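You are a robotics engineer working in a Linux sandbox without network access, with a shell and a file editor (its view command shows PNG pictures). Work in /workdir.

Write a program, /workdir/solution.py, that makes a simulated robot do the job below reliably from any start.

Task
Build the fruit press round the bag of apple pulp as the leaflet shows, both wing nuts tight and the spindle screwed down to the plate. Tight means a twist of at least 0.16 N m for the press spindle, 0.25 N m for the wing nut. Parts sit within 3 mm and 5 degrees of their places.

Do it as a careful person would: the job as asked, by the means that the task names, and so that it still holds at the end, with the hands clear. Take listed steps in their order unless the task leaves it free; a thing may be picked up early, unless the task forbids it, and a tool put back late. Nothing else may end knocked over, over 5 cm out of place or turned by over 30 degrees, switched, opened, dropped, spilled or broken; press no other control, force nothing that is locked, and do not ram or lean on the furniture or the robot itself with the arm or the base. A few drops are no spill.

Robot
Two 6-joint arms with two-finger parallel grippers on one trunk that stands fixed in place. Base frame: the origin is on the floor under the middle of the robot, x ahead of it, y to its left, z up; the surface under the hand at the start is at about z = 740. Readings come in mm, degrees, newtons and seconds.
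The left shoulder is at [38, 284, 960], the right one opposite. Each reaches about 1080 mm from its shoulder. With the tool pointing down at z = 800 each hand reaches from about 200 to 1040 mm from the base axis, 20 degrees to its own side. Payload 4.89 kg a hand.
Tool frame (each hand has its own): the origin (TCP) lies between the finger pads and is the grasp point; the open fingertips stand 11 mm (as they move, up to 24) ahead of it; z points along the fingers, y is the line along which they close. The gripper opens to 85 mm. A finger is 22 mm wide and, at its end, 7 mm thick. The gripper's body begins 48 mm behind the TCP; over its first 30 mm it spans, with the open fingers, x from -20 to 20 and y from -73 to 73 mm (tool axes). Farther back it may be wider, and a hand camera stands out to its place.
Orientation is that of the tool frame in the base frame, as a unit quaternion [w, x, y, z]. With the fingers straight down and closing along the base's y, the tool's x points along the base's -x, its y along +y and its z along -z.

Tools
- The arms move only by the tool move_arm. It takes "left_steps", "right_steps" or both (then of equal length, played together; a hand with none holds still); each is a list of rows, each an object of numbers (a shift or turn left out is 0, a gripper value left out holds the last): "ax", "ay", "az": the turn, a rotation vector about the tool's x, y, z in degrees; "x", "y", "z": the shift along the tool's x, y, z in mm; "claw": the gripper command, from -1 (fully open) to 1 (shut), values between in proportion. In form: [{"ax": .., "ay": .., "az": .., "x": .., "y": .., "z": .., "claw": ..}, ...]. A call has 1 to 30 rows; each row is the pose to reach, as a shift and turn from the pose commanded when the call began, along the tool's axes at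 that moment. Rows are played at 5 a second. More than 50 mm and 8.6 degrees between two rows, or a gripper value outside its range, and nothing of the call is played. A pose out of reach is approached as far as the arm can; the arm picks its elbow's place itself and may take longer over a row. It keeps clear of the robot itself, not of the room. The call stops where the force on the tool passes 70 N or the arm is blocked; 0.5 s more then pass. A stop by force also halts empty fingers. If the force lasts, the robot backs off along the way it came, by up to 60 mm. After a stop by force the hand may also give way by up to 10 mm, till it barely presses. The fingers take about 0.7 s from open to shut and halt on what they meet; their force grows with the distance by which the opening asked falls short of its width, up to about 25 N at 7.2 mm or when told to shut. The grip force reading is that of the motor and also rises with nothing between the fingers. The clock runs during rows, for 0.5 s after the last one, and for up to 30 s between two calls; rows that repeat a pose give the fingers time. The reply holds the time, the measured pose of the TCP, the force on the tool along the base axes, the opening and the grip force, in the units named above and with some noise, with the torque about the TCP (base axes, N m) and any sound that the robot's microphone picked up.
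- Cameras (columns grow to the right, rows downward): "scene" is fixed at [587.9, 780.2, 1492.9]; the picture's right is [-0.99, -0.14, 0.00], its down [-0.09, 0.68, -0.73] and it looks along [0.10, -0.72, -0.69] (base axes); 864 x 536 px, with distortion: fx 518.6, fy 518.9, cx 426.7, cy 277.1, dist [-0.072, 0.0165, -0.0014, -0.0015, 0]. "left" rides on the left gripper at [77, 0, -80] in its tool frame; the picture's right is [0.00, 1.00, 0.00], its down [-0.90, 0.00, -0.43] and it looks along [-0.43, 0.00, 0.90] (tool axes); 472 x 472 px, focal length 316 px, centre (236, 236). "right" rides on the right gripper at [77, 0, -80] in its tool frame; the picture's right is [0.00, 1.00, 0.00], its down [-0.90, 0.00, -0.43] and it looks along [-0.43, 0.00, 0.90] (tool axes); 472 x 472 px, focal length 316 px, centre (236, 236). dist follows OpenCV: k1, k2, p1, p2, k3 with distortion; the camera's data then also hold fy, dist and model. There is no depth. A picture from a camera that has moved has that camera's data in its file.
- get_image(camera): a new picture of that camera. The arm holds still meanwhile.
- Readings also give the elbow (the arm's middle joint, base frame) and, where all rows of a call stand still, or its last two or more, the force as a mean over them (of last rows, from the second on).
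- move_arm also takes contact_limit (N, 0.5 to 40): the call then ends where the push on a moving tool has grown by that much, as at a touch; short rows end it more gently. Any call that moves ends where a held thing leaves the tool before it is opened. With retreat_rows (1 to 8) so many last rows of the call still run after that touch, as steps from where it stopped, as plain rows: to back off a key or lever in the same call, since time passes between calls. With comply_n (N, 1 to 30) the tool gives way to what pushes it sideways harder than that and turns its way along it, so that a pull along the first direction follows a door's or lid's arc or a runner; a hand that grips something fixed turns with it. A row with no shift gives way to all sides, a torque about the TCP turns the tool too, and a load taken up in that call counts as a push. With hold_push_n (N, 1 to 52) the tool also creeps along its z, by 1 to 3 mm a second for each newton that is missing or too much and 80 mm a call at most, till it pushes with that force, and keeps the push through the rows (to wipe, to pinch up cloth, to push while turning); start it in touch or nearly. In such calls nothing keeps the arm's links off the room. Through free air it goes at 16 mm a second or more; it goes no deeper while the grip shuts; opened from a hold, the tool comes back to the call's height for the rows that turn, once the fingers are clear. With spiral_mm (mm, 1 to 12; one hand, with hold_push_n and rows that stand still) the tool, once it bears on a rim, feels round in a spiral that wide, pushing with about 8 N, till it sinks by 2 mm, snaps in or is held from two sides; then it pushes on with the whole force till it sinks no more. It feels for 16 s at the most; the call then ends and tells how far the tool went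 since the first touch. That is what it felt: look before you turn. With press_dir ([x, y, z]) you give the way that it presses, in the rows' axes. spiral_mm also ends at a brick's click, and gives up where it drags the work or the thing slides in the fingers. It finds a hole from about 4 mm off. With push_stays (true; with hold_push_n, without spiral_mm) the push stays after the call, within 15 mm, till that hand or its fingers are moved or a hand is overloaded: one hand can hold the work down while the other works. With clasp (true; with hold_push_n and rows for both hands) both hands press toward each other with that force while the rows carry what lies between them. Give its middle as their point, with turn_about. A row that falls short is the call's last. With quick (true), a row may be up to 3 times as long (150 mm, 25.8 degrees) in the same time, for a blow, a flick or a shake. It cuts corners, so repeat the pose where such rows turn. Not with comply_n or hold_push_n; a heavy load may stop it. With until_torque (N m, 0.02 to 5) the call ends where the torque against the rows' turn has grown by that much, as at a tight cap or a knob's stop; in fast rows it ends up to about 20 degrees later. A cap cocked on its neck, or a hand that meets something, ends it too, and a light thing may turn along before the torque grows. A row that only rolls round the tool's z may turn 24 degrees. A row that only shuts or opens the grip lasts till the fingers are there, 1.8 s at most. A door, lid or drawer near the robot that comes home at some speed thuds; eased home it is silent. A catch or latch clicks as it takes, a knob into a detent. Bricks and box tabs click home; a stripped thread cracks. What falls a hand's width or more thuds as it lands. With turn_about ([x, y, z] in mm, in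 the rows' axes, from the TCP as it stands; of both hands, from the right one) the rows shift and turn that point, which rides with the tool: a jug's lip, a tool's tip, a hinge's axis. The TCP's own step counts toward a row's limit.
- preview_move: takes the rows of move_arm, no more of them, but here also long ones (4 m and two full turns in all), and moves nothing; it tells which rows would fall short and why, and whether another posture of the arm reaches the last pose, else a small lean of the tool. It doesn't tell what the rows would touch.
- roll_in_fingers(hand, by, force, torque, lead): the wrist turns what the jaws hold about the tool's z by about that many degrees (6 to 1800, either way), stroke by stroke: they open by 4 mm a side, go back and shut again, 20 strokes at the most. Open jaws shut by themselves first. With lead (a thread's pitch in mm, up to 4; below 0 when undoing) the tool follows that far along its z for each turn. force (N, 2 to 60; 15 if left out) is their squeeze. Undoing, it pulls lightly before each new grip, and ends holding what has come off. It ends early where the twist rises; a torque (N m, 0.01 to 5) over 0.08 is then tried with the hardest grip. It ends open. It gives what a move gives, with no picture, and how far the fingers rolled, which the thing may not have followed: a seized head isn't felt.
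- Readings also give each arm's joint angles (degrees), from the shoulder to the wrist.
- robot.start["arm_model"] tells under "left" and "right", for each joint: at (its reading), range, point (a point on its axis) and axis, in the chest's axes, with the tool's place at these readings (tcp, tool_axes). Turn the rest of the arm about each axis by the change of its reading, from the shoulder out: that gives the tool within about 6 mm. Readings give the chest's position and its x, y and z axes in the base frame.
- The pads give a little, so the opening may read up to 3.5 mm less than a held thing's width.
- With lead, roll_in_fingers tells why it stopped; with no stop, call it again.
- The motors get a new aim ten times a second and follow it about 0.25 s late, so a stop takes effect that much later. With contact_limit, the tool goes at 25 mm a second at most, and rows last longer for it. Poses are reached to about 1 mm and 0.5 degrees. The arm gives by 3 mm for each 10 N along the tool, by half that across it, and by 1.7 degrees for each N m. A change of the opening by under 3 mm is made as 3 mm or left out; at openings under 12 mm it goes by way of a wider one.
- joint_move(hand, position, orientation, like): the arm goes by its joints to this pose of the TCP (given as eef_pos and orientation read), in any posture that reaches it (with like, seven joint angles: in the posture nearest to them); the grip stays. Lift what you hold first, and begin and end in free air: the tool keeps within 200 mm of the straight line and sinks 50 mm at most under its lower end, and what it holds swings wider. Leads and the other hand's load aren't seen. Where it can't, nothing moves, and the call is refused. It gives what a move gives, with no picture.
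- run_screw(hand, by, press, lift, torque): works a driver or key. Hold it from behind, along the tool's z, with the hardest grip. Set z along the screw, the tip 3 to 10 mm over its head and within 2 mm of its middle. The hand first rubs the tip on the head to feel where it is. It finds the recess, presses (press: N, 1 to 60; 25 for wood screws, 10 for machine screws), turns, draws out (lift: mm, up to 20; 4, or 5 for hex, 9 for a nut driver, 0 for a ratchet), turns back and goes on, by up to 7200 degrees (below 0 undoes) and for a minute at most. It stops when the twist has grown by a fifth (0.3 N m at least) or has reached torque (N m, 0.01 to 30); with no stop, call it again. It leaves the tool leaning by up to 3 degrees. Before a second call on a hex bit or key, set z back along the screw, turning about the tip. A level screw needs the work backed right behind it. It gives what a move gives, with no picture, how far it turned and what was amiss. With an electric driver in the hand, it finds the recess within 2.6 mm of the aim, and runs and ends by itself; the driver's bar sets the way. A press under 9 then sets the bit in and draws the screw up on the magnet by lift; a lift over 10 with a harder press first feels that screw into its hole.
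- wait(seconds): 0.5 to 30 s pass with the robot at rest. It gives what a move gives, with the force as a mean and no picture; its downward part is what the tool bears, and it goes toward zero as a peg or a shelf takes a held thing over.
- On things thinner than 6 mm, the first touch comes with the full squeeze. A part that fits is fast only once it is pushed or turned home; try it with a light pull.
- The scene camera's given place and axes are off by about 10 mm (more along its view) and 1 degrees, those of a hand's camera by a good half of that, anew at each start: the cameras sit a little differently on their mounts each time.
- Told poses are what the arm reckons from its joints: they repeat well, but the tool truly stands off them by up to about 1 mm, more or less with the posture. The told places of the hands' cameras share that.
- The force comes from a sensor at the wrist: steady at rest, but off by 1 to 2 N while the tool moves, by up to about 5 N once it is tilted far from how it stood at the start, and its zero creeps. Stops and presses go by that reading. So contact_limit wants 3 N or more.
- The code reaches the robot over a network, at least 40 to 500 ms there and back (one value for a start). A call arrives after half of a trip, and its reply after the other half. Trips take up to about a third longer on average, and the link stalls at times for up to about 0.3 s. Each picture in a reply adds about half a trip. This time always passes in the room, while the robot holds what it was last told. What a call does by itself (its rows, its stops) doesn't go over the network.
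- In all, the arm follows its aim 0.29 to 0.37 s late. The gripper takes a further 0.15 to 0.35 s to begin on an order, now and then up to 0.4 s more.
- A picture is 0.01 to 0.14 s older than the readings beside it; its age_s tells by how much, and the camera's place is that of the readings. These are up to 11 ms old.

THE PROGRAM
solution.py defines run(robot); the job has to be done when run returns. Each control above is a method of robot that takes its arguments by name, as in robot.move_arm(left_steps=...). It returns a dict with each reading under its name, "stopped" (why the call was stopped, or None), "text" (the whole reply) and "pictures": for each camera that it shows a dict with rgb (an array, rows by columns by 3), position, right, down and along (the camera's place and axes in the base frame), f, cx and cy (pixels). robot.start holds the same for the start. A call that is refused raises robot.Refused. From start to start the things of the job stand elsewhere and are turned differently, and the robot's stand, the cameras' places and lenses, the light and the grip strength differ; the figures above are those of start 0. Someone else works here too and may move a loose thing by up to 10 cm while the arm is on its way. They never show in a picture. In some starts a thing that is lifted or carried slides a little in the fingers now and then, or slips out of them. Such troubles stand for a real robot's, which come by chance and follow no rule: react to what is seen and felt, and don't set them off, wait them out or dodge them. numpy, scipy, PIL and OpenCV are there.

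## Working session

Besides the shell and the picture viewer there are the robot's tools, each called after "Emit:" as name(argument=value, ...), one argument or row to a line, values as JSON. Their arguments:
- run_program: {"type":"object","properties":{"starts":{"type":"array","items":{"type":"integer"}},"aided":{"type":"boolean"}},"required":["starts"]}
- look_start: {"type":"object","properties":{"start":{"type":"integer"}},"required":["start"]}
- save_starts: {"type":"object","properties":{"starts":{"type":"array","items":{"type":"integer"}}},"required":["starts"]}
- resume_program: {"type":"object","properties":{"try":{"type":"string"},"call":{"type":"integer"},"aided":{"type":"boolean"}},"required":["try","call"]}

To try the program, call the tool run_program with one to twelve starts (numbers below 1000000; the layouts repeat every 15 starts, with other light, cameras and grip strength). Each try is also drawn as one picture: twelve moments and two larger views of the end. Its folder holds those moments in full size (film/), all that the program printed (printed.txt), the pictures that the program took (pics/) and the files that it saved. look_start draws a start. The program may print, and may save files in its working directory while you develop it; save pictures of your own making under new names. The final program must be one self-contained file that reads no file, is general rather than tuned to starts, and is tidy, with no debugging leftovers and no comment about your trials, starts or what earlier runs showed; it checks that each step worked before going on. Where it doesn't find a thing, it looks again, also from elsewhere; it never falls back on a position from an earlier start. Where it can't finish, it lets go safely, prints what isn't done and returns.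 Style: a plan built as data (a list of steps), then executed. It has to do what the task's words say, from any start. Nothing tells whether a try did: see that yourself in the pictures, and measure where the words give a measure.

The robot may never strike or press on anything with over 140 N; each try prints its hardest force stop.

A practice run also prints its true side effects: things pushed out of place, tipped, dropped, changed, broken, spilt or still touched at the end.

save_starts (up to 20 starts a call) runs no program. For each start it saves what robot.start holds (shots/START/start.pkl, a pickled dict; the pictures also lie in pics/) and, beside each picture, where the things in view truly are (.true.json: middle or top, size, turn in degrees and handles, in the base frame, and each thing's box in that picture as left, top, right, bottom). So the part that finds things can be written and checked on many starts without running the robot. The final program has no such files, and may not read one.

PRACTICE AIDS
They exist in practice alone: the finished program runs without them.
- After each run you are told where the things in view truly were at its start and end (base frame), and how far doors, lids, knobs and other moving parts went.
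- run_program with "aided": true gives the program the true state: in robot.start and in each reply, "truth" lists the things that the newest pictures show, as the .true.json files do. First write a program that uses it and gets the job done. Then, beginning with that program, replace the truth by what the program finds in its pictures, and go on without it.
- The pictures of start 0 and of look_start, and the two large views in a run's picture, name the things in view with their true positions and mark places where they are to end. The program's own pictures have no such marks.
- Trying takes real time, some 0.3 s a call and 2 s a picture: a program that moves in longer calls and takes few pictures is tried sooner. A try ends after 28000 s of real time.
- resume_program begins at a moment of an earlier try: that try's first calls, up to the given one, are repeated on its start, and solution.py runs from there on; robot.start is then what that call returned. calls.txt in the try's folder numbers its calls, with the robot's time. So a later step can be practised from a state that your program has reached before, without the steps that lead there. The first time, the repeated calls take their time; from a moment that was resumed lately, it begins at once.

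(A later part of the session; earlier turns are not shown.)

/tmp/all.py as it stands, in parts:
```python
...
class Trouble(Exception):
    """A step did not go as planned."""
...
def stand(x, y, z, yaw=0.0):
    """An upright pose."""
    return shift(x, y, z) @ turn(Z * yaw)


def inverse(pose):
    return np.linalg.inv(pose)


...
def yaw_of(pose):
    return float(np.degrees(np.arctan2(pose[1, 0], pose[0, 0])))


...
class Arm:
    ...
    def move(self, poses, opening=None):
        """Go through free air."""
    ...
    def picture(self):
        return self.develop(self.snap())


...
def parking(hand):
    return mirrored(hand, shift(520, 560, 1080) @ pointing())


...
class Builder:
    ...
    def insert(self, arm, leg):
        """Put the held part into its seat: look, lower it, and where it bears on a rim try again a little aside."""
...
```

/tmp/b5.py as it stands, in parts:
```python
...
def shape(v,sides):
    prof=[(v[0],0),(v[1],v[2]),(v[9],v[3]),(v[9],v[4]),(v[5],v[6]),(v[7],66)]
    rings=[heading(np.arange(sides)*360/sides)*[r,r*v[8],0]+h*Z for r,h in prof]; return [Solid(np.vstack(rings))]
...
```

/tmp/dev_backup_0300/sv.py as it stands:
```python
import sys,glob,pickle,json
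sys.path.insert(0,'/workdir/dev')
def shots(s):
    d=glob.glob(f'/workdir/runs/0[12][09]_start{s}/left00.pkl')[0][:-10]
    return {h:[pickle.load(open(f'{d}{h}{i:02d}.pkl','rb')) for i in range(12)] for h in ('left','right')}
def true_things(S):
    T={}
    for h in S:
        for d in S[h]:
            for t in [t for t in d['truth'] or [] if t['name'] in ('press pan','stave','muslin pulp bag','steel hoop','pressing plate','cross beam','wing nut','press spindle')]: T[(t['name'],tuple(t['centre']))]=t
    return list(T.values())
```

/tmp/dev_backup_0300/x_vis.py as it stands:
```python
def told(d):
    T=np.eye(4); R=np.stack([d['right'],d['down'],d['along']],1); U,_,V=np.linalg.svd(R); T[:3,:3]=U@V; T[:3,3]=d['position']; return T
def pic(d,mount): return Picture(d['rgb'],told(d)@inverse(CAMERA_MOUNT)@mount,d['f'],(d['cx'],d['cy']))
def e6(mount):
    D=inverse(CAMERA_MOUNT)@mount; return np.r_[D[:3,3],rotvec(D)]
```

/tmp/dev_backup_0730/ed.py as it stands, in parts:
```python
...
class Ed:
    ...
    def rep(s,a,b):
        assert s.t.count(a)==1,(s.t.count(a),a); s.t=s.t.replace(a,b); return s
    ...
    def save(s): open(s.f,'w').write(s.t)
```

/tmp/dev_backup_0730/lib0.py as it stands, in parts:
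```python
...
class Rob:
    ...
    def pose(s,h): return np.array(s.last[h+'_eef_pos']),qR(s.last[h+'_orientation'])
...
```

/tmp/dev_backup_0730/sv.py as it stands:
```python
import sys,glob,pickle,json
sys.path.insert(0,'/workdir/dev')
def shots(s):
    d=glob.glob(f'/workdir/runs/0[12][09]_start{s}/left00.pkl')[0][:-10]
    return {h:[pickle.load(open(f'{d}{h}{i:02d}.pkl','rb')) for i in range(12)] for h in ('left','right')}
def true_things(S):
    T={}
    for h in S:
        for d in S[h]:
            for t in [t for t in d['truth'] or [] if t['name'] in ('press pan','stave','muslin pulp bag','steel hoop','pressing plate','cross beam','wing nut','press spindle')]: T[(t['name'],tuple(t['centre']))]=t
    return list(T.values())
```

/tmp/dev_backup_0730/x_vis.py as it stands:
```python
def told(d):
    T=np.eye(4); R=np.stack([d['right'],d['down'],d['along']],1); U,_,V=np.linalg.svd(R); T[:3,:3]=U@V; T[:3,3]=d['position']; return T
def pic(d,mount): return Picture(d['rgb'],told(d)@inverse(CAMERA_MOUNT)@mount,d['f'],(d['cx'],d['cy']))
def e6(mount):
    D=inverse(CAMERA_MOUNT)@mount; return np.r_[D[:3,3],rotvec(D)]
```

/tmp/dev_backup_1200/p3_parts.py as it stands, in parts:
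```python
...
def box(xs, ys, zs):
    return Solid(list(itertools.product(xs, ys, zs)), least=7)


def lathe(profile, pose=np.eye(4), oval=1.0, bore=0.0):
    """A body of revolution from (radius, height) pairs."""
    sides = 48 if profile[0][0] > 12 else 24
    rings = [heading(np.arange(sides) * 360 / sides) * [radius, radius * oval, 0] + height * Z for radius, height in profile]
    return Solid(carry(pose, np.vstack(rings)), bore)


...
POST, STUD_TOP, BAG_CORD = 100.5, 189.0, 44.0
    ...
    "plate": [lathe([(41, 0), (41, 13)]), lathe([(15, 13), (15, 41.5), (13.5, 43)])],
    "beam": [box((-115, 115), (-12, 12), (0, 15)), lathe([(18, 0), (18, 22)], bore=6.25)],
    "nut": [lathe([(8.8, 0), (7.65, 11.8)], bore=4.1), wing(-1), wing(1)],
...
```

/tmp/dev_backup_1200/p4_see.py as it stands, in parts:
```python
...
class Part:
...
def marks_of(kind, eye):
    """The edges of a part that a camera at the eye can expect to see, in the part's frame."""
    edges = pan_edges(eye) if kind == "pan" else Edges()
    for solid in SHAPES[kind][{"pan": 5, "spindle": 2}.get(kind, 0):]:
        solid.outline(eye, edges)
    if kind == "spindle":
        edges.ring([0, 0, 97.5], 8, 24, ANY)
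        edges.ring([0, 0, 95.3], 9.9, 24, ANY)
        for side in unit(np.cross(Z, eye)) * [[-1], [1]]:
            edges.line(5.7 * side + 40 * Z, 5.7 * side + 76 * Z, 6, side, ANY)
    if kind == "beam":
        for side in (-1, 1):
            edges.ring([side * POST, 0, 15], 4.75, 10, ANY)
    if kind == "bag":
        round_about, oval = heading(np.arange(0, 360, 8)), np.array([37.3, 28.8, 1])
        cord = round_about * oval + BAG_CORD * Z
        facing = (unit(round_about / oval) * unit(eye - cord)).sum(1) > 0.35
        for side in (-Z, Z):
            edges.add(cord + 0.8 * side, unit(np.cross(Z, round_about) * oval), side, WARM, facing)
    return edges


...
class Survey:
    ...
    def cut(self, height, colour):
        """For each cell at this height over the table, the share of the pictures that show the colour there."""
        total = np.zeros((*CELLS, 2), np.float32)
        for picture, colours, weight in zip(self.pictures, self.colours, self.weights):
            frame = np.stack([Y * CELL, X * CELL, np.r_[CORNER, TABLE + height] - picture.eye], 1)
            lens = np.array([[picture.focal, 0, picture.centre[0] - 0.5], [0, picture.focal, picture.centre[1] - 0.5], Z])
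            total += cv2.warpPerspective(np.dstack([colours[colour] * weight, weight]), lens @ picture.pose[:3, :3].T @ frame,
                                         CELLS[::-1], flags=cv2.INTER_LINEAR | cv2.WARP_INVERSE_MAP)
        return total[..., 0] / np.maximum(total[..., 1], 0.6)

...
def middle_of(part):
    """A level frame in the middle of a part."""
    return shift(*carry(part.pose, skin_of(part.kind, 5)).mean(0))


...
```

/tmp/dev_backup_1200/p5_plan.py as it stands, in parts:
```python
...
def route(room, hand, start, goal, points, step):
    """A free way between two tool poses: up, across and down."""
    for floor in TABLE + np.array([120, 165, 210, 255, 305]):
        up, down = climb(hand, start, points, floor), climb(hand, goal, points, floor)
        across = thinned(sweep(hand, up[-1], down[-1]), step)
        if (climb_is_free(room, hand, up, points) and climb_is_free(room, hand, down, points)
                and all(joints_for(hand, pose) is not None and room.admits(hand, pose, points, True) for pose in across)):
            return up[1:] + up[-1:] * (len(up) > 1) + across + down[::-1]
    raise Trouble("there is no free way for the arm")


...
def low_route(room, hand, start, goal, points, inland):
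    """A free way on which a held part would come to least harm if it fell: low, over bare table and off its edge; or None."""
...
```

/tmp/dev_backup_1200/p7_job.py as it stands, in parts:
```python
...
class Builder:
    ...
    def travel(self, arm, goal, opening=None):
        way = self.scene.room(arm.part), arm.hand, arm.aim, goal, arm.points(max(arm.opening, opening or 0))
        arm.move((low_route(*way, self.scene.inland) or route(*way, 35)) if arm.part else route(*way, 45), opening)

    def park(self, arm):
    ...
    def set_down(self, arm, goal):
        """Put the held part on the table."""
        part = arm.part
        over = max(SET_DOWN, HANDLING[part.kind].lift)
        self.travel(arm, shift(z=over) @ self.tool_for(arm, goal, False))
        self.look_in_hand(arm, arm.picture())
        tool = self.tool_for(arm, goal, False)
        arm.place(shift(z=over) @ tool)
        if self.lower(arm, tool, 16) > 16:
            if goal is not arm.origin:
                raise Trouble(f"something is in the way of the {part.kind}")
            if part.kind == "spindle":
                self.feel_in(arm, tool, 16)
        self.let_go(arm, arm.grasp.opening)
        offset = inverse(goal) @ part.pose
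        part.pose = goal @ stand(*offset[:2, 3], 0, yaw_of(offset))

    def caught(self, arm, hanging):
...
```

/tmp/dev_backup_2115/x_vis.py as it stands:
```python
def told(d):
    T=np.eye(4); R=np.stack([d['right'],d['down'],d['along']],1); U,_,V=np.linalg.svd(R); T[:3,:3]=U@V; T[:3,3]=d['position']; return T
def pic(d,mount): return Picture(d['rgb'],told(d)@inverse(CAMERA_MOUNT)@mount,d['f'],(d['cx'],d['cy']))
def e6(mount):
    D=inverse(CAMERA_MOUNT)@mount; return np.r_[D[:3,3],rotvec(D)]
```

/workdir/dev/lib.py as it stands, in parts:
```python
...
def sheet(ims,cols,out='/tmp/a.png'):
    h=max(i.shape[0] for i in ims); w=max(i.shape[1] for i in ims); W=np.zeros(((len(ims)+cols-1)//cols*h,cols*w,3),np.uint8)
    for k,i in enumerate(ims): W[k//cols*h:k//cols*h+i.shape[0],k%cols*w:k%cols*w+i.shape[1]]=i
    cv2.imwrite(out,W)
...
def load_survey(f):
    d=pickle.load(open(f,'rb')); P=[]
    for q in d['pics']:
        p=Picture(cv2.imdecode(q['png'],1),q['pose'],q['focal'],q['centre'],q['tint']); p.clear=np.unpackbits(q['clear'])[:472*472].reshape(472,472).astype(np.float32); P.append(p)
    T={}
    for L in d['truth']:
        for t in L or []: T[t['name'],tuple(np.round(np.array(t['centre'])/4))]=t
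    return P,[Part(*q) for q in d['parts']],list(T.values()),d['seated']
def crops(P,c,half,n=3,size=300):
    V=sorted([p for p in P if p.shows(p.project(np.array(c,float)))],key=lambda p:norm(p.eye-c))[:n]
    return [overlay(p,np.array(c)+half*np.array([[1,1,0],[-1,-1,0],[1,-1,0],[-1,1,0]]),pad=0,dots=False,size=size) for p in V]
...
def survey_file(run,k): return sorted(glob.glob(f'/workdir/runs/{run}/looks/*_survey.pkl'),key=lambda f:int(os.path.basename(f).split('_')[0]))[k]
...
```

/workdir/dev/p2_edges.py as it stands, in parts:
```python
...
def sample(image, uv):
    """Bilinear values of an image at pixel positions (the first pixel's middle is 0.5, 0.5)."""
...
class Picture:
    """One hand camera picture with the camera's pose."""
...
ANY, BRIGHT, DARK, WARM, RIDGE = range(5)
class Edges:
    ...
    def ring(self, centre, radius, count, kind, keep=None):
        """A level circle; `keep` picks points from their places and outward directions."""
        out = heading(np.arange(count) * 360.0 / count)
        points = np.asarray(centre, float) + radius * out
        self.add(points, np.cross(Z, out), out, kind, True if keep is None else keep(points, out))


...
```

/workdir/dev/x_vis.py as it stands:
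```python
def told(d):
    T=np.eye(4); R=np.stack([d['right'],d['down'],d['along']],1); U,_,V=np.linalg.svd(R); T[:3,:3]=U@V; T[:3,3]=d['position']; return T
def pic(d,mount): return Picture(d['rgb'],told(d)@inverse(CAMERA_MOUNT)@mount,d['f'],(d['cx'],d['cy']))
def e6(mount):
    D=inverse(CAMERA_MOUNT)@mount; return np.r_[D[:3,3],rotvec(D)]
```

```bash
cd /workdir/dev; sed -n 300,570p p7_job.py
```

```text
        return False

    def insert(self, arm, leg):
        """Put the held part into its seat: look, lower it, and where it bears on a rim try again a little aside."""
        scene, kind, handling = self.scene, leg.part.kind, HANDLING[leg.part.kind]
        place = inverse(scene.pan.pose) @ leg.goal

        def tool():
            pose = self.tool_for(arm, scene.pan.pose @ place, len(handling.twins) <= 4)
            if joints_for(arm.hand, shift(z=handling.entry) @ pose) is None:
                raise Trouble(f"the seat of the {kind} is out of reach")
            return pose

        def line_up(height):
            picture = arm.picture()
            self.look_in_hand(arm, picture)
            if handling.guides:
                self.look_at_press(arm, picture, handling.guides)
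            arm.place(shift(z=max(height, arm.aim[2, 3] - tool()[2, 3] - 1)) @ tool())

        def rise(by):
            """Tells whether the part came along, which a caught thread does not."""
            return arm.line(shift(z=by) @ arm.aim, 4, **{"contact_limit": 7} if kind in THREADS else {}) or kind not in THREADS

        self.travel(arm, shift(z=handling.over) @ tool())
        for feeling in (False, True):
            line_up(handling.over)
            if not arm.line(shift(z=handling.entry) @ tool(), 4, contact_limit=4):
                rise(5)
            line_up(handling.entry)
            arm.rest()
            hanging = arm.force[2]
            for aside in PECKS[:1] if feeling and kind not in THREADS else PECKS * (1 + feeling):
                goal = shift(*aside) @ tool()
                if aside.any():
                    arm.place(shift(z=arm.aim[2, 3] - goal[2, 3]) @ goal)
                short = self.lower(arm, goal, handling.home)
                if short > handling.home and (feeling or short < handling.entry - 10):
                    short = self.feel_in(arm, goal, handling.home)
                if short < handling.home and (kind not in THREADS or self.caught(arm, hanging)):
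                    return
                if not rise(max(handling.entry - 1 - arm.aim[2, 3] + goal[2, 3], 3)):
                    return
            rise(max(handling.over - arm.aim[2, 3] + tool()[2, 3], 1))
        raise Trouble(f"the {kind} does not go into its seat")

    def carry_out(self, leg):
        DEV.log("LEG", leg.part.kind, leg.hand, "tilt", round(180 - lean_of(leg.part.pose @ leg.grasp.pose)), "w", leg.grasp.width, leg.part.pose[:3, 3], "->", leg.seat.name if leg.seat else leg.goal[:3, 3])  #dev
        arm, part, self.just_looked = self.use(leg.hand), leg.part, False
        if leg.seat and not HANDLING[part.kind].guides:
            self.measure_press(arm)
        self.take(arm, part, leg.grasp)
        if leg.seat is None:
            return self.set_down(arm, leg.goal)
        self.insert(arm, leg)
        self.let_go(arm, leg.grasp.opening)
        self.check_seat(arm, part, leg.seat)

    # ------------------------------------------------------------ the steps

    def pull_pan(self, goal):
        """Clear away what the pan would meet on its way to this pose or shut in there, and pull it there."""
        scene = self.scene
        for _ in range(len(scene.loose)):
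            leg = leg_out_of_the_way(scene, goal)
            if leg is None:
                break
            self.carry_out(leg)
        if goal is scene.pan.pose:
            return
        way = way_to_pull(scene, goal)
        if way is None:
            raise Trouble("no hand can take hold of the pan")
        arm, grasp = self.use(way[0]), way[1]
        DEV.log("PULL", arm.hand, scene.pan.pose[:3, 3], yaw_of(scene.pan.pose), "->", goal[:3, 3], yaw_of(goal), "w", grasp.width)  #dev
        if scene.seated:
            self.measure_press(arm)
        self.travel(arm, backed_off(scene.pan.pose @ grasp.pose), grasp.opening)
        if not scene.seated:
            self.look_at_press(arm, arm.picture())
        self.close_on(arm, scene.pan.pose @ grasp.pose, grasp)
        held = inverse(arm.pose) @ scene.pan.pose
        arm.play([pose @ grasp.pose for pose in between(scene.pan.pose, goal, 4, 1.5)] + [goal @ grasp.pose])
        moved, pivot = arm.pose @ held, arm.pose[:3, 3]
        DEV.log("   pulled", arm.force, arm.twist, arm.opening)  #dev
        scene.move_press(stand(*moved[:2, 3], TABLE, yaw_of(moved)))
        self.let_go(arm, grasp.opening)
        if not scene.seated:
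            self.look_at_press(arm, arm.picture(), pivot=pivot)

    def bring_pan(self):
        """Pull the pan to where the hands reach all of the press."""
        for _ in range(4):
            goal = handy_place(self.scene)
            there = goal is self.scene.pan.pose
            self.pull_pan(goal)
            if there:
                return
        raise Trouble("the pan does not come within reach")

    def uncover(self, kind):
        """Shift a part that no grasp fits; or pull the press away from a part that it shuts in or may hide, or back within reach."""
        scene = self.scene
        scene.tried[kind] += 1
        parts, middle = [part for part in scene.loose if part.kind == kind], scene.pan.pose[:3, 3]
        leg = next(filter(None, (way_to_shift(scene, part) for part in parts)), None) if scene.tried[kind] != 3 else None
        if leg:
            self.carry_out(leg)
            scene.lose(leg.part)
        elif scene.tried[kind] <= 4:
            places = [middle_of(part)[:3, 3] for part in parts] or [middle]
            self.pull_pan(handy_place(scene, next((place for place in places if norm((place - middle)[:2]) < 210), None)))

    def fit(self, seat):
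        """Bring a part into this seat, by way of the table where it has to be taken anew."""
        scene = self.scene
        for _ in range(4):
            if seat in scene.seated:
                return scene.tried.clear()
            leg = next_leg(scene, seat)
            if leg is None:
                if self.just_looked:
                    self.uncover(seat.kind)
                raise Trouble(f"no {seat.kind} is to be had")
            scene.tried[leg.hand, leg.grasp] += 1
            self.carry_out(leg)
        raise Trouble(f"the {seat.kind} does not get to its seat")

    def screw(self, seat):
        """Turn a nut or the spindle down its thread, half a turn at a time, till it is tight."""
        scene, part, thread = self.scene, self.scene.seated[seat], THREADS[seat.kind]
        grasp = next(grasp for grasp in HANDLING[part.kind].grasps if grasp.cost == 0)
        top = backed_off(part.pose @ grasp.pose, True)
        arm = self.use(min(HANDS, key=lambda hand: (solve_arm(hand, top)[1] > MAX_STRETCH - 3, gap(self.arms[hand].pose, top)[0])))
        self.travel(arm, wound_back(arm.hand, top), thread.opening)
        self.look_at_press(arm, arm.picture(), HANDLING[part.kind].guides)
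        axis = scene.pan.pose @ seat.pose
        lowest = (axis @ grasp.pose)[2, 3] - thread.travel
        self.look_at(arm, part, (1, 1, 1.5, 0, 0, 20))
        part.pose = stand(*axis[:2, 3], min(part.pose[2, 3], axis[2, 3]), yaw_of(part.pose))
        tool = wound_back(arm.hand, part.pose @ grasp.pose)
        arm.place(backed_off(tool, True))
        idle_twist, idle_force = arm.steady_twist(), arm.force
        self.close_on(arm, tool, Grasp(grasp.pose, grasp.width, thread.opening, 0, True))
        for _ in range(int(2 * thread.travel / thread.pitch) + 8):
            begin, rolled = arm.aim, arm.rolled
            left = max(begin[2, 3] - lowest, 0)
            free = arm.roll(90 - rolled, min(thread.pitch * (90 - rolled) / 360, left), 20 if left > 1.2 * thread.pitch else 7, until_torque=0.1)
            DEV.log("   stroke", round(90 - rolled), "free", free, arm.pose[:3, 3], "F", arm.force - idle_force, "M", arm.twist - idle_twist, "w", arm.opening, "roll", arm.rolled)  #dev
            tight = not free and self.tighten(arm, thread.twist, idle_twist, idle_force)
            centre = begin[:3, 3] + 0.07 * (arm.force - idle_force) * [1, 1, 0]
            centre[2] = max(begin[2, 3] - thread.pitch * (arm.rolled - rolled) / 360, lowest)
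            part.pose = shift(*centre) @ pointing(yaw_of(arm.aim) + 180) @ inverse(grasp.pose)
            if tight:
                self.let_go(arm, thread.opening)
                self.look_at(arm, part, (1, 1, 2, 0, 0, 20))
                DEV.log("   tight at", part.pose[2, 3] - axis[2, 3])  #dev
                if part.pose[2, 3] > axis[2, 3] - thread.travel + 4:
                    raise Trouble(f"the {part.kind} binds before it is down")
                return
            arm.grip(thread.opening)
            if thread.rise:
                arm.line(shift(z=thread.rise) @ part.pose @ grasp.pose)
            if arm.rolled > 25:
                arm.roll(-180)
            arm.line(shift(*centre) @ pointing(yaw_of(arm.aim) + 180), 6)
            arm.grip(0)
            if abs(arm.opening - grasp.width) > 6:
                raise Trouble(f"the fingers have lost the {part.kind}")
        raise Trouble(f"the {part.kind} does not get tight")

    def tighten(self, arm, wanted, idle_twist, idle_force):
        """Turn on in small steps while the twist grows and the hand stays centred; tells whether it has reached what is wanted."""
        slack = 0
        while arm.rolled < MAX_ROLL - 10 and slack < 3 and norm((arm.force - idle_force)[:2]) < 11:
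            arm.roll(3.5, step=2)
            twist = arm.steady_twist(2) - idle_twist
            DEV.log("   tighten", arm.rolled, "M", twist, "w", arm.opening, "F", arm.force - idle_force)  #dev
            if twist > wanted and arm.steady_twist() - idle_twist > 0.9 * wanted:
                return True
            slack = slack + 1 if twist < 0.1 else 0
        return False

    def inspect(self):
        """Look at the finished press from above: every part that shows must be in its place."""
        scene = self.scene
        arm = self.use(min(HANDS, key=lambda hand: gap(self.arms[hand].pose, scene.pan.pose)[0]))
        picture = self.measure_press(arm)
        for part in (part for part in scene.seated.values() if part.kind not in ("bag", "stave")):
            change, share = refit([picture], [part], scene.parts, middle_of(part), (2, 2, 1, 0, 0, 20 * (part.kind in THREADS)), 0.5)
            DEV.look("final", self, arm, picture, [part], change, share)  #dev
            if share < 0.25:
                raise Trouble(f"the {part.kind} does not show in its place")

    def free_hands(self):
        """Put back what a hand still holds, open fingers that are shut on the press, and forget where a lost part was."""
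        for arm in self.arms.values():
            if arm.part:
                try:
                    self.set_down(arm, arm.origin)
                except Trouble:
                    if arm.part:
                        arm.line(shift(z=TABLE - carry(arm.aim, arm.points())[:, 2].min()) @ arm.aim, 4, contact_limit=4)
                        self.let_go(arm, arm.grasp.opening)
            elif arm.opening < 45:
                arm.grip(arm.opening + 10)
            if arm.lost in self.scene.loose:
                self.scene.lose(arm.lost)

    def recover(self, attempt):
        self.free_hands()
        self.survey(attempt - 1)

    def finish(self):
        self.free_hands()
        for arm in self.arms.values():
            self.park(arm)


def wound_back(hand, tool):
    """The tool turned by half turns till the wrist has room for a clockwise stroke."""
    rolled = solve_arm(hand, tool)[0][5] * ROLL_SENSE[hand]
    return tool @ turn(Z * (wrap(rolled + 50, 180) - 50 - rolled))


@dataclass
class Step:
    name: str
    action: object
    arguments: tuple = ()


def steps_for(seat):
    put = Step(f"put {seat.name}", Builder.fit, (seat,))
    return [put, Step(f"tighten {seat.name}", Builder.screw, (seat,))] if seat.kind in THREADS else [put]


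PLAN = [Step("find the parts", Builder.survey),
        Step("bring the pan within reach", Builder.bring_pan),
        *(step for seat in SEATS for step in steps_for(seat)),
        Step("check the finished press", Builder.inspect)]
TRIES = 9


def run(robot):
    builder = Builder(robot)
    plan = list(PLAN)
    plan = DEV.begin(robot, builder, plan)  #dev
    troubles = 0
    while plan and troubles < TRIES:
        if DEV.t > 3600: break  #dev
        try:
            if troubles:
                builder.recover(troubles)
            DEV.step(builder, plan)  #dev
            plan[0].action(builder, *plan[0].arguments)
            plan, troubles = plan[1:], 0
        except (Trouble, robot.Refused) as trouble:
            print(f"Trouble at '{plan[0].name}': {trouble}")
            DEV.trouble(trouble)  #dev
            troubles += 1
    try:
        builder.finish()
    except (Trouble, robot.Refused) as trouble:
        print(f"The hands could not be parked: {trouble}")
    print("Not done: " + "; ".join(step.name for step in plan) if plan else "The press is built.")
    print("Not done from: " + plan[0].name if plan else "The press is built.")  #dev:replace
```

```bash
cd /workdir/dev; cat /tmp/k13.py | head -40; cat p1_base.py | sed -n 1,75p; cat t_again.py; cat /tmp/c6.py; cat t_first.py
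```

```text
exec(open('/tmp/k11.py').read().split("if __name__")[0])
v=dict(L=115.2,w=12,h=15,R=18,zs=20,Rt=16.1,zt=22.2,ro=7.9,ri=6.4,zi=20.5,X=100.6,re=5.0)
def setv(top,outer,inner,ends,n=12):
    lib.SHAPES['beam']=[box((-v['L'],v['L']),(-v['w'],v['w']),(0,v['h'])),lathe([(v['R'],0),(v['R'],v['zs']),(v['Rt'],v['zt'])],bore=v['ro']*outer)]
    def marks(kind,eye):
        if kind!='beam': return orig(kind,eye)
        e=Edges()
        for s in lib.SHAPES['beam']: s.outline(eye,e)
        if top: e.ring([0,0,v['zt']],v['Rt'],32,ANY)
        if inner is not None: e.ring([0,0,v['zi']+(0 if outer else 1.4)],v['ri'],18,inner)
        for side in (-1,1): e.ring([side*v['X'],0,v['h']],v['re'],n,ends)
        return e
    lib.marks_of=marks
for tag in sys.argv[1:]:
  S=[d for d in L if d['tag']==tag]
  for d in S: d['p']=pic_of(d)
  for a in ((1,1,ANY,ANY),(0,1,ANY,ANY),(0,1,DARK,ANY),(0,1,DARK,DARK),(1,1,DARK,DARK),(0,1,None,DARK),(1,1,None,DARK),(0,1,DARK,DARK,24)):
    setv(*a)
    R=[one(d,0,(3,3,.5,0,0,2)) for d in S]; E=np.array([r[1] for r in R]); o=np.argsort(-abs(E[:,0]))[:3]
    print(tag,a,'share %.2f'%np.mean([r[0] for r in R]),'mean',E.mean(0),'sd',E.std(0),[(S[i]['f'].replace('/looks/',':')[:16],round(E[i,0],1)) for i in o],flush=True)
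  for d in S: del d['p']
"""Builds the fruit press: pan, bag, eight staves, hoop, plate, beam, two wing nuts, spindle.

Units are mm, degrees, N and N m; poses are 4 x 4 matrices in the robot's base frame.
"""
import collections
import functools
import itertools
from dataclasses import dataclass, field

import cv2
import numpy as np
from scipy import ndimage
from scipy.spatial import ConvexHull
from scipy.spatial.transform import Rotation

TABLE = 740.0
HANDS = ("left", "right")
X, Y, Z = np.eye(3)


class Trouble(Exception):
    """A step did not go as planned."""


# ---------------------------------------------------------------- geometry

def turn(vector):
    """The pose that turns by a rotation vector in degrees."""
    pose = np.eye(4)
    angle = float(np.linalg.norm(vector))
    if angle > 1e-9:
        pose[:3, :3] = cv2.Rodrigues(np.radians(np.asarray(vector, float)))[0]
    return pose


def shift(x=0.0, y=0.0, z=0.0):
    pose = np.eye(4)
    pose[:3, 3] = x, y, z
    return pose


def stand(x, y, z, yaw=0.0):
    """An upright pose."""
    return shift(x, y, z) @ turn(Z * yaw)


def inverse(pose):
    return np.linalg.inv(pose)


def carry(pose, points):
    return np.asarray(points, float) @ pose[:3, :3].T + pose[:3, 3]


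def rotvec(pose):
    return np.degrees(Rotation.from_matrix(pose[:3, :3]).as_rotvec())


def heading(degrees):
    angle = np.radians(degrees)
    return np.stack([np.cos(angle), np.sin(angle), 0 * angle], -1)


def yaw_of(pose):
    return float(np.degrees(np.arctan2(pose[1, 0], pose[0, 0])))


def lean_of(pose):
    return float(np.degrees(np.arccos(np.clip(pose[2, 2], -1, 1))))


def wrap(angle, period=360.0):
    return (angle + period / 2) % period - period / 2


"""recovery surveys anew: python t_again.py RUN:K ...   (before = loose parts of the last saved state before that survey)"""
import sys; sys.path.insert(0,'/workdir/dev'); args=sys.argv[1:]
from lib import *
import lib
class DEV: log=staticmethod(lambda *a:None)
lib.DEV=DEV; ims=[]
for a in args:
    run,k,*near=a.split(':'); f=survey_file(run,int(k)); P,parts,T,ns=load_survey(f); t0=time.time()
    b=Builder.__new__(Builder); sc=b.scene=Scene(); sc.pan=parts[0]; sc.seated=dict(zip(SEATS,parts[1:ns+1])); sc.fixtures=fixtures_of(run)
    first,_=scene_of(sorted(glob.glob(f'/workdir/runs/{run}/state/*'))[1])
    S=Survey(P,sc.fixtures,Part(near[0],shift(*map(float,near[1:]))) if near else None); b.find_loose(S,first.loose); sc.table,sc.clutter=S.table,S.clutter(sc.parts)
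    new=[p for p in sc.loose if p.trust<1]; row=f'{a} seated {ns}->{len(sc.seated)} missing {len(SEATS)+1-len(sc.parts)} {time.time()-t0:.0f}s'
    for p in new:
        t,e=truth_of(dict(truth=T),p.kind,p.pose); row+=f' | {p.kind} {middle_of(p)[:3,3].round()} up{p.pose[2,:3]} t{p.trust:.2f}'+(f' ERR{e.round()} tilt{t["tilt"]}' if t else '')
        ims+=(show(P,p,sc.parts,2,200)+[np.zeros((9,9,3),np.uint8)]*2)[:2]
    print(row,flush=True); pickle.dump(sc,open(f'/tmp/again_{run}_{k}.pkl','wb'))
if ims: sheet(ims,6,f'/tmp/again_{os.getpid()%2 if 0 else args[0].split(":")[0]}.png')
import sys; args=sys.argv[1:]; sys.argv=sys.argv[:1]; exec(open('/workdir/dev/t_plan.py').read().split("if __name__")[0])
import lib
def desc(leg): return leg and f'{leg.hand[0]} tilt{180-lean_of(taken_at(leg.part,leg.grasp)@leg.grasp.pose):.0f} w{leg.grasp.width:.0f} c{leg.grasp.cost:.1f} -> {leg.seat.name if leg.seat else leg.goal[:3,3].round()} lean{lean_of(leg.goal):.0f}'
for f in sorted(glob.glob('/tmp/again_*.pkl'))+sorted(glob.glob('/tmp/stuck_*.pkl')):
    sc=pickle.load(open(f,'rb')) if 'again' in f else lib.scene_of(f)[0]
    if 'again' in f:
        sc.seated={SEATS[k]:p for k,p in enumerate(sc.seated.values())}; odd=[p for p in sc.loose if p.trust<1][:1]
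    else: odd=[p for p in sc.loose if p.kind==f.split('_')[-1][:-4]][:1]
    for p in odd:
        seat=next(s for s in SEATS if s not in sc.seated and s.kind==p.kind); keep=sc.loose; sc.loose=[q for q in keep if q.kind!=p.kind or q is p]
        t=time.time(); leg=next_leg(sc,seat); t1=time.time(); sh=way_to_shift(sc,p); print(f[5:-4],p.kind,'LEG',desc(leg),f'{t1-t:.0f}s','| SHIFT',desc(sh),f'{time.time()-t1:.0f}s',flush=True)
"""finder on the cached first surveys: python t_first.py GAIN start..."""
import sys; sys.path.insert(0,'/workdir/dev'); args=sys.argv[1:]
from lib import *
def err(p,T):
    t=min([t for t in T if t.kind==p.kind],key=lambda t:norm(middle_of(t)[:3,3]-middle_of(p)[:3,3])); return norm(middle_of(t)[:3,3]-middle_of(p)[:3,3])
gain=float(args[0]); hard='hard' in args
for s in [int(a) for a in args[1:] if a!='hard']:
    P,T=first_survey(s); t0=time.time()
    if gain!=1:
        Q=[]
        for p in P: q=Picture(np.minimum(p.rgb*gain,255),p.pose,p.focal,p.centre,p.tint); q.clear=p.clear; Q.append(q)
        P=Q
    S=Survey(P,np.zeros(CELLS,np.float32)); parts=[]; row=f'{s:2d}'
    for kind in KINDS: parts+=S.find(kind,COUNTS.get(kind,1),parts)
    for kind in KINDS:
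        F=[p for p in parts if p.kind==kind]; n=COUNTS.get(kind,1); mark=''
        if hard and sum(map(lambda p:1,F))<n:
            known=[p for p in parts if p.kind!=kind]; F=S.find_anyhow(kind,n,F,known); parts=known+F; mark='*'
        row+=f' {kind[:3]}{mark}'+','.join([f'{p.trust*100:.0f}'+(f'!{err(p,T):.0f}' if err(p,T)>4 else '') for p in sorted(F,key=lambda p:p.trust) if p is min(F,key=lambda p:p.trust) or err(p,T)>4]+['MISS']*(n-len(F)))
    print(row,f'{time.time()-t0:.0f}s',flush=True)
```

```bash
cd /workdir/dev; cat lib.py; cat devhook.py; cat build.py; ls ../runs | tail -15; df -h /workdir | tail -1
```

```text
import sys,os,pickle,glob,time
sys.path.insert(0,'/workdir/dev')
_src=''.join(open(f).read() for f in sorted(glob.glob('/workdir/dev/p[0-9]_*.py')))
open('/tmp/all.py','w').write(_src)
exec(compile(_src,'/tmp/all.py','exec'))
exec(open('/workdir/dev/x_vis.py').read())
from sv import shots,true_things
NAMES={'press pan':'pan','stave':'stave','muslin pulp bag':'bag','steel hoop':'hoop','pressing plate':'plate','cross beam':'beam','wing nut':'nut','press spindle':'spindle'}
def true_pose(t):
    k=NAMES[t['name']]; c=t['centre']
    if k=='stave' and t['tilt']>45: return k,shift(*c)@turn(Z*t['yaw'])@turn(X*90)@shift(z=-46)
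    P=stand(c[0],c[1],t['foot_top_z'][0],t['yaw'])
    return k,(P@shift(0,10.3,0) if k=='pan' else P)
def overlay(p,pts,scale=3,pad=25,dots=True,size=None):
    uv=p.project(pts); lo=np.maximum(uv.min(0)-pad,0).astype(int); hi=np.minimum(uv.max(0)+pad,472).astype(int)
    if size: scale=size/max(hi-lo)
    im=cv2.resize(p.rgb[lo[1]:hi[1],lo[0]:hi[0],::-1].clip(0,255).astype(np.uint8),None,fx=scale,fy=scale,interpolation=cv2.INTER_CUBIC)
    if dots:
        for q in (uv-lo)*scale: cv2.circle(im,(int(q[0]),int(q[1])),1,(255,0,0),-1)
    return im
def sheet(ims,cols,out='/tmp/a.png'):
    h=max(i.shape[0] for i in ims); w=max(i.shape[1] for i in ims); W=np.zeros(((len(ims)+cols-1)//cols*h,cols*w,3),np.uint8)
    for k,i in enumerate(ims): W[k//cols*h:k//cols*h+i.shape[0],k%cols*w:k%cols*w+i.shape[1]]=i
    cv2.imwrite(out,W)
np.set_printoptions(precision=2,suppress=True,linewidth=170)
def survey_pics(s,idx=None):
    MM=pickle.load(open('/workdir/dev/mounts.pkl','rb')); S=shots(s); out=[]
    for h in HANDS:
        P=[pic(d,MM[s,h]) for i,d in enumerate(S[h]) if idx is None or i in idx[h]]; t=table_tint(P)
        for p in P: p.tint=t; mask_gripper(p,MM[s,h],85)
        out+=P
    return out,[true_pose(t) for t in true_things(S)]
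def mid(k,P): return carry(P,[0,0,46 if k=='stave' else 0])
def load(f):
    d=pickle.load(open(f,'rb')); p=Picture(cv2.imdecode(d['png'],1),d['pose'],d['focal'],d['centre'],d['tint']); mask_gripper(p,d['mount'],d['opening']); d['pic']=p; d['tool']=d['pose']@inverse(d['mount']); d['n']=int(os.path.basename(f)[:3]); return d
MID={'pan': [0, -10.3, 94], 'stave': [0, 0, 46], 'bag': [0, 0, 33], 'hoop': [0, 0, 8], 'plate': [0, 0, 21.5], 'beam': [0, 0, 11], 'nut': [0, 0, 10], 'spindle': [0, 0, 48.5]}
def truth_of(d,k,P):
    T=[t for t in d['truth'] or [] if NAMES.get(t['name'])==k]; m=carry(P,MID[k])
    if not T: return None,None
    t=min(T,key=lambda t:norm(t['centre']-m)); return t,m-t['centre']
def scene_of(f):
    d=pickle.load(open(f,'rb')); s=Scene(); s.pan=Part('pan',d['pan']); s.seated={SEATS[k]:Part(SEATS[k].kind,p) for k,p in d['seated'].items()}; s.loose=[Part(*p) for p in d['loose']]; s.clutter=d['clutter'].astype(np.float32); s.table=d['table']; return s,d
def load_survey(f):
    d=pickle.load(open(f,'rb')); P=[]
    for q in d['pics']:
        p=Picture(cv2.imdecode(q['png'],1),q['pose'],q['focal'],q['centre'],q['tint']); p.clear=np.unpackbits(q['clear'])[:472*472].reshape(472,472).astype(np.float32); P.append(p)
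    T={}
    for L in d['truth']:
        for t in L or []: T[t['name'],tuple(np.round(np.array(t['centre'])/4))]=t
    return P,[Part(*q) for q in d['parts']],list(T.values()),d['seated']
def crops(P,c,half,n=3,size=300):
    V=sorted([p for p in P if p.shows(p.project(np.array(c,float)))],key=lambda p:norm(p.eye-c))[:n]
    return [overlay(p,np.array(c)+half*np.array([[1,1,0],[-1,-1,0],[1,-1,0],[-1,1,0]]),pad=0,dots=False,size=size) for p in V]
def first_survey(start):
    """The first 24 pictures of a start's newest run, and the true poses of its layout."""
    import json
    if start<15: P,T=survey_pics(start); return P,[Part(*t) for t in T]
    f=f'/workdir/dev/first/{start}.pkl'
    if not os.path.exists(f):
        d=[d for d in sorted(glob.glob(f'/workdir/runs/0??_start{start}/pics/')) if d[14:17] not in ('022','025') and d[14:17]>'020'][-1]
        out=[]
        for h in HANDS:
            names=sorted(glob.glob(d+f'*_{h}.png'),key=lambda n:int(os.path.basename(n).split('_')[0]))[1:13]
            S=[dict(json.load(open(n[:-3]+'json')),rgb=cv2.imread(n)[...,::-1],name=n) for n in names]; m,_=find_mount(S)
            out.append((m,[dict(s,rgb=open(s['name'],'rb').read()) for s in S]))
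        pickle.dump((out,[true_pose(t) for t in true_things(shots(start%15))]),open(f,'wb'))
    out,T=pickle.load(open(f,'rb')); R=[]
    for m,S in out:
        P=[pic(dict(s,rgb=cv2.imdecode(np.frombuffer(s['rgb'],np.uint8),1)[...,::-1]),m) for s in S]; t=table_tint(P)
        for p in P: p.tint=t; mask_gripper(p,m,85)
        R+=P
    return R,[Part(*t) for t in T]
def first_starts(): return sorted({*range(15)}|{int(f[:-4]) for f in os.listdir('/workdir/dev/first')}|{int(f.split('start')[1].split('/')[0]) for f in glob.glob('/workdir/runs/0??_start*/pics/') if f[14:17]>'020'})
def survey_file(run,k): return sorted(glob.glob(f'/workdir/runs/{run}/looks/*_survey.pkl'),key=lambda f:int(os.path.basename(f).split('_')[0]))[k]
def fixtures_of(run):
    f=sorted(glob.glob(f'/workdir/runs/{run}/state/*'))[1]; return pickle.load(open(f,'rb'))['clutter'].astype(np.float32)
def show(P,part,known,n=4,size=300):
    V=sorted([p for p in P if p.shows(p.project(middle_of(part)[:3,3]))],key=lambda p:norm(p.eye-part.pose[:3,3]))[:n]; m=model_of([part],known)
    return [overlay(p,carry(part.pose,m(carry(inverse(part.pose),p.eye)).points),pad=14,size=size) for p in V]


class DEV:
    import pickle, traceback, time, os, json
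    file = None; n = 0; t = 0.0; truth = None; calls = 0; robot = None; seen = []
    @classmethod
    def log(c, *a):
        c.file = c.file or open('log.txt', 'w')
        print(f'{c.t:6.0f}', *[np.round(x, 1).tolist() if isinstance(x, np.ndarray) else round(float(x), 2) if isinstance(x, (float, np.floating)) else x for x in a], file=c.file); c.file.flush()
    @classmethod
    def reply(c, arm, r):
        c.t = r['t']; c.calls += 1
        for l in r.get('text', '').split('\n'):
            if not l.startswith(('left_', 'right_', 't:', 'chest', 'left joints', 'right joints')) and 'force on the tool changed' not in l and 'torque grew' not in l and l.strip(): c.log('   TEXT', l[:170])
    @classmethod
    def snap(c, arm):
        r = arm.robot.get_image(camera=arm.hand); c.truth = r.get('truth'); c.seen = (c.seen + [c.truth])[-24:]; c.n += 1; c.shot = r['pictures'][arm.hand]
        return c.shot
    @classmethod
    def true_of(c, part):
        N = {'press pan': 'pan', 'stave': 'stave', 'muslin pulp bag': 'bag', 'steel hoop': 'hoop', 'pressing plate': 'plate', 'cross beam': 'beam', 'wing nut': 'nut', 'press spindle': 'spindle'}
        T = [t for t in c.truth or [] if N.get(t['name']) == part.kind]
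        if not T: return ''
        m = carry(part.pose, {'pan': [0, -10.3, 94], 'stave': [0, 0, 46], 'bag': [0, 0, 33], 'hoop': [0, 0, 8], 'plate': [0, 0, 21.5], 'beam': [0, 0, 11], 'nut': [0, 0, 10], 'spindle': [0, 0, 48.5]}[part.kind])
        t = min(T, key=lambda t: norm(np.array(t['centre']) - m)); e = m - t['centre']
        y = '' if part.kind in ('hoop', 'plate') else f" y{wrap(yaw_of(part.pose) - t['yaw'], 180):.0f}"
        return f"ERR {np.round(e, 1).tolist()}{y} tilt {min(lean_of(part.pose), 180 - lean_of(part.pose)):.1f}/{t['tilt']}"
    @classmethod
    def look(c, tag, b, arm, picture, group, change, share):
        p = group[0]; m = middle_of(p)[:3, 3]; d = carry(change, m) - m; a = rotvec(change)
        if tag == 'hand': R = arm.pose[:3, :3]; d = d @ R; a = a @ R
        c.log(f'   #{c.n} {tag} {p.kind} share {share:.2f} d', d, 'a', a, c.true_of(Part(p.kind, change @ p.pose)))
        c.os.makedirs('looks', exist_ok=True)
        c.pickle.dump(dict(png=cv2.imencode('.png', np.uint8(picture.rgb))[1], pose=picture.pose, focal=picture.focal, centre=picture.centre, tint=picture.tint, mount=arm.mount, opening=arm.opening,
                           group=[b.scene.parts.index(g) for g in group], parts=[(q.kind, q.pose) for q in b.scene.parts], change=change, share=share, truth=c.truth, hand=arm.hand), open(f'looks/{c.n:03d}_{tag}.pkl', 'wb'))
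    @classmethod
    def survey(c, b, missing, pictures):
        if c.t > 200:
            c.os.makedirs('looks', exist_ok=True)
            c.pickle.dump(dict(pics=[dict(png=cv2.imencode('.jpg', np.uint8(p.rgb), [cv2.IMWRITE_JPEG_QUALITY, 97, cv2.IMWRITE_JPEG_SAMPLING_FACTOR, cv2.IMWRITE_JPEG_SAMPLING_FACTOR_444])[1], pose=p.pose, focal=p.focal, centre=p.centre, tint=p.tint, clear=np.packbits(p.clear > 0.5)) for p in pictures[-24:]],
                               parts=[(q.kind, q.pose) for q in b.scene.parts], seated=len(b.scene.seated), truth=c.seen), open(f'looks/{c.n:03d}_survey.pkl', 'wb'))
        c.log('SURVEY missing', missing, 'cpu', c.time.process_time(), *[f'{p.kind[:3]}({m[0]:.0f},{m[1]:.0f},{m[2]:.0f}'+(f',t{p.trust:.2f},l{lean_of(p.pose):.0f})' if p.trust<1 and p.kind!='pan' else ')') for p in b.scene.parts if p not in b.scene.seated.values() for m in [middle_of(p)[:3, 3]]])
    @classmethod
    def step(c, b, plan):
        c.log('STEP', plan[0].name, 'call', c.calls + c.n - 2, 'cpu', round(c.time.process_time()))
        c.os.makedirs('state', exist_ok=True); s = b.scene
        c.pickle.dump(dict(name=plan[0].name, pan=s.pan and s.pan.pose, seated={SEATS.index(k): p.pose for k, p in s.seated.items()}, loose=[(p.kind, p.pose) for p in s.loose], clutter=s.clutter.astype(np.float16), table=s.table,
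                           arms={h: (a.mount, a.tint, a.aim) for h, a in b.arms.items()}), open(f'state/{c.calls + c.n - 2:04d}.pkl', 'wb'))
    @classmethod
    def trouble(c, e):
        c.log('TROUBLE', e, '|', ' < '.join(f.name for f in c.traceback.extract_tb(e.__traceback__)[:0:-1]))
    @classmethod
    def begin(c, robot, b, plan):
        opt = c.json.load(open('/workdir/dev/options.json')) if robot.start['t'] > 0 else {}
        if robot.start['t'] > 0:
            d = c.pickle.load(open(opt['state'], 'rb')); s = b.scene
            s.pan = Part('pan', d['pan']); s.seated = {SEATS[k]: Part(SEATS[k].kind, p) for k, p in d['seated'].items()}; s.loose = [Part(*p) for p in d['loose']]
            s.clutter = d['clutter'].astype(np.float32); s.table = d['table']
            for h, a in b.arms.items(): a.mount, a.tint, a.aim = d['arms'][h]
            plan = plan[[p.name for p in plan].index(d['name']):]
            c.calls += int(opt['state'][-8:-4])
        if opt.get('stop'): plan = plan[:[p.name for p in plan].index(opt['stop'])]
        return plan
import glob,sys,re,json
dev=len(sys.argv)<2 or sys.argv[1]!='final'
src=''.join(open(f).read() for f in sorted(glob.glob('/workdir/dev/p[0-9]_*.py')))
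out=[]
for l in src.split('\n'):
    if l.endswith('#dev:replace'):
        if dev: out[-1]=l
    elif dev or not l.endswith('#dev'): out.append(l)
src='\n'.join(out)
import os
if dev: src+=open('/workdir/dev/devhook.py').read()+(open('/workdir/dev/exp.py').read() if os.path.exists('/workdir/dev/exp.py') else '')
open('/workdir/solution.py','w').write(src); compile(src,'s','exec'); print('built',len(src.split('\n')),'lines','dev' if dev else 'FINAL')
028_start49
028_start50
028_start51
030_start100
030_start101
030_start102
030_start103
030_start104
030_start105
030_start106
030_start107
030_start108
030_start109
030_start110
030_start114
/dev/vda        252G  9.7G   72G  12% /
```

```bash
cd /workdir/dev; grep -n "\.grey\|\.rgb\|\.clear\|weights" p*.py x_vis.py | grep -v "^p7.*tried" | cut -c1-220
```

```text
p2_edges.py:23:        self.rgb = np.asarray(rgb, np.float32)
p2_edges.py:24:        self.grey = self.rgb.mean(2)
p2_edges.py:26:        self.clear = np.ones(self.grey.shape, np.float32)
p2_edges.py:42:        inside = ((uv > 3) & (uv < np.array(self.grey.shape[::-1]) - 3)).all(-1)
p2_edges.py:43:        return inside & (sample(self.clear, uv) > 0.5)
p2_edges.py:84:    profile = np.mean([sample(picture.rgb, across + along[:, None] * k) for k in (-1, 0, 1)], 0)
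p2_edges.py:171:    grey = np.pad(cv2.GaussianBlur(np.minimum(picture.grey, 110), (0, 0), 1.2), 3 * span, mode="edge")
p4_see.py:61:    onboard = Picture(picture.rgb, mount, picture.focal, picture.centre)
p4_see.py:63:        cv2.fillConvexPoly(picture.clear, cv2.convexHull(onboard.project(solid.corners).clip(-3000, 3000).astype(np.int32)), 0)
p4_see.py:64:    picture.clear[-32:] = 0
p4_see.py:69:    pixels = np.log(np.vstack([picture.rgb[:300:4, ::4].reshape(-1, 3) for picture in pictures]) + 4)
p4_see.py:76:    smooth = cv2.GaussianBlur(picture.rgb, (0, 0), 0.6)
p4_see.py:138:        pixels = np.stack(np.meshgrid(*[np.arange(n) + 0.5 for n in pictures[0].grey.shape[::-1]]), -1)
p4_see.py:139:        self.weights = [np.float32(np.clip((-picture.rays(pixels)[..., 2] - 0.55) / 0.25, 0, 1) * picture.clear) for picture in pictures]
p4_see.py:149:        for picture, colours, weight in zip(self.pictures, self.colours, self.weights):
p4_see.py:360:    covered = np.zeros(picture.grey.shape, np.uint8)
```

```bash
cd /workdir/dev; python - <<'E'
from ed import Ed
Ed('p2_edges.py').rep('''        self.rgb = np.asarray(rgb, np.float32)
        self.grey = self.rgb.mean(2)
''','''        self.pixels = np.ascontiguousarray(rgb, np.uint8)
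''').rep('''np.ones(self.grey.shape, np.float32)
''','''np.ones(self.pixels.shape[:2], np.uint8)

    @property
    def rgb(self):
        return np.float32(self.pixels)
''').rep('np.array(self.grey.shape[::-1])','np.array(self.clear.shape[::-1])').rep('''    profile = np.mean([sample(picture.rgb, across + along[:, None] * k) for k in (-1, 0, 1)], 0)''',
'''    profile = sample(picture.rgb, [across + along[:, None] * k for k in (-1, 0, 1)]).mean(0)''').rep('np.minimum(picture.grey, 110)','np.minimum(picture.rgb.mean(2), 110)').save()
Ed('p4_see.py').rep('Picture(picture.rgb, mount,','Picture(picture.pixels, mount,').rep('pictures[0].grey.shape','pictures[0].clear.shape').rep('self.weights = [np.float32(np.clip(','self.weights = [np.float16(np.clip(').rep('np.dstack([colours[colour] * weight, weight])','np.dstack([colours[colour] * weight, weight]).astype(np.float32)').rep('np.zeros(picture.grey.shape, np.uint8)','np.zeros_like(picture.clear)').rep('''    if kind == "beam":
        for side in (-1, 1):
            edges.ring([side * POST, 0, 15], 4.75, 10, ANY)''','''    if kind == "beam":
        edges.ring([0, 0, 20.5], 6.4, 18, DARK)
        for side in (-1, 1):
            edges.ring([side * POST, 0, 15], 5, 12, DARK)''').save()
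Ed('p3_parts.py').rep('[box((-115, 115), (-12, 12), (0, 15)), lathe([(18, 0), (18, 22)], bore=6.25)]','[box((-115.2, 115.2), (-12, 12), (0, 15)), lathe([(18, 0), (18, 20), (16.1, 22.2)], bore=7.9)]').save()
Ed('p5_plan.py').rep('''    """A free way between two tool poses: up, across and down."""''','''    """A free way between two tool poses: up, across and down; or None."""''').rep('''            return up[1:] + up[-1:] * (len(up) > 1) + across + down[::-1]
    raise Trouble("there is no free way for the arm")''','''            return up[1:] + up[-1:] * (len(up) > 1) + across + down[::-1]
    return None''').save()
Ed('p7_job.py').rep('''        way = self.scene.room(arm.part), arm.hand, arm.aim, goal, arm.points(max(arm.opening, opening or 0))
        arm.move((low_route(*way, self.scene.inland) or route(*way, 35)) if arm.part else route(*way, 45), opening)
''','''        """Go to a pose by a free way, round by the parking place if there is no other."""
        room, points, step = self.scene.room(arm.part), arm.points(max(arm.opening, opening or 0)), 35 if arm.part else 45
        ways = [arm.part and low_route(room, arm.hand, arm.aim, goal, points, self.scene.inland) or route(room, arm.hand, arm.aim, goal, points, step)]
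        if not all(ways):
            ways = [route(room, arm.hand, *ends, points, step) for ends in ((arm.aim, parking(arm.hand)), (parking(arm.hand), goal))]
        if not all(ways):
            raise Trouble("there is no free way for the arm")
        arm.move(sum(ways, []), opening)
''').rep('''        offset = inverse(goal) @ part.pose
        part.pose = goal @ stand(*offset[:2, 3], 0, yaw_of(offset))
''','''        meant, reached = middle_of(Part(part.kind, goal)), middle_of(part)
        part.pose = stand(*reached[:2, 3], meant[2, 3], yaw_of(part.pose @ inverse(goal))) @ inverse(meant) @ goal
''').save()
E
grep -n "route(" *.py | grep -v "^p[57]" | cut -c1-160; sed -i 's/reshape(472,472).astype(np.float32); P.append/reshape(472,472); P.append/' lib.py; grep -n "stray\"\]" p4_see.py | cut -c1-200
OMP_NUM_THREADS=1 python /tmp/k3.py 100 & OMP_NUM_THREADS=1 python t_again.py 030_start107:0; wait
```

```text
t_plan.py:12:    n=len(route(sc.room(),h,at[h],backed_off(tool),tool_points(g.opening),45))
t_plan.py:14:    w=(room,h,drawn_out(room,leg.part,tool),shift(z=over)@leg.goal@g.pose,tool_points(g.width,leg.part.kind,inverse(g.pose))); low=low_route(*w); n
265:            colours["stray"] = np.float32(np.maximum(stray, 0.35 * (hidden & ~colours["green"])))
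308:        views = [(picture, cv2.GaussianBlur(self.colours[self.pictures.index(picture)]["stray"], (0, 0), 1.2)) for picture in self.views_of(shift(*seed))]
100 [(0.53, 1, 0), (0.48, 22, 167), (0.15, 339, 156)] [(0.6, 1), (0.6, -179), (0.37, 135), (0.37, -45), (0.35, 90)] 21s 197 MB
030_start107:0 seated 9->9 missing 0 87s | hoop [815. -97. 747.] up[0. 0. 1.] t0.42 ERR[  -2. -344. -100.] tilt58
```

```bash
cd /workdir/dev; cat > /tmp/m1.py <<'E'
import sys; sys.path.insert(0,'/workdir/dev')
from lib import *
ims=[]
for run,k,kind,half in (('030_start107',0,'steel hoop',110),('030_start114',-1,'press spindle',80)):
    P,parts,T,ns=load_survey(survey_file(run,k)); t=[t for t in T if t['name']==kind][0]; print(t, parts[0].pose[:3,3])
    ims+=crops(P,np.array(t['centre']),half,3,400)
sheet(ims,3)
E
python /tmp/m1.py
```

```text
{'name': 'steel hoop', 'centre': [817.0, 247.0, 848.0], 'size': [129.0, 129.0, 16.0], 'yaw': 153.0, 'tilt': 58, 'foot_top_z': [788.0, 907.0]} [791.46 195.65 740.  ]
{'name': 'press spindle', 'centre': [811.0, 29.0, 765.0], 'size': [88.0, 20.0, 97.0], 'yaw': 104.0, 'tilt': 102, 'foot_top_z': [739.0, 791.0]} [863.91 346.48 740.  ]
```

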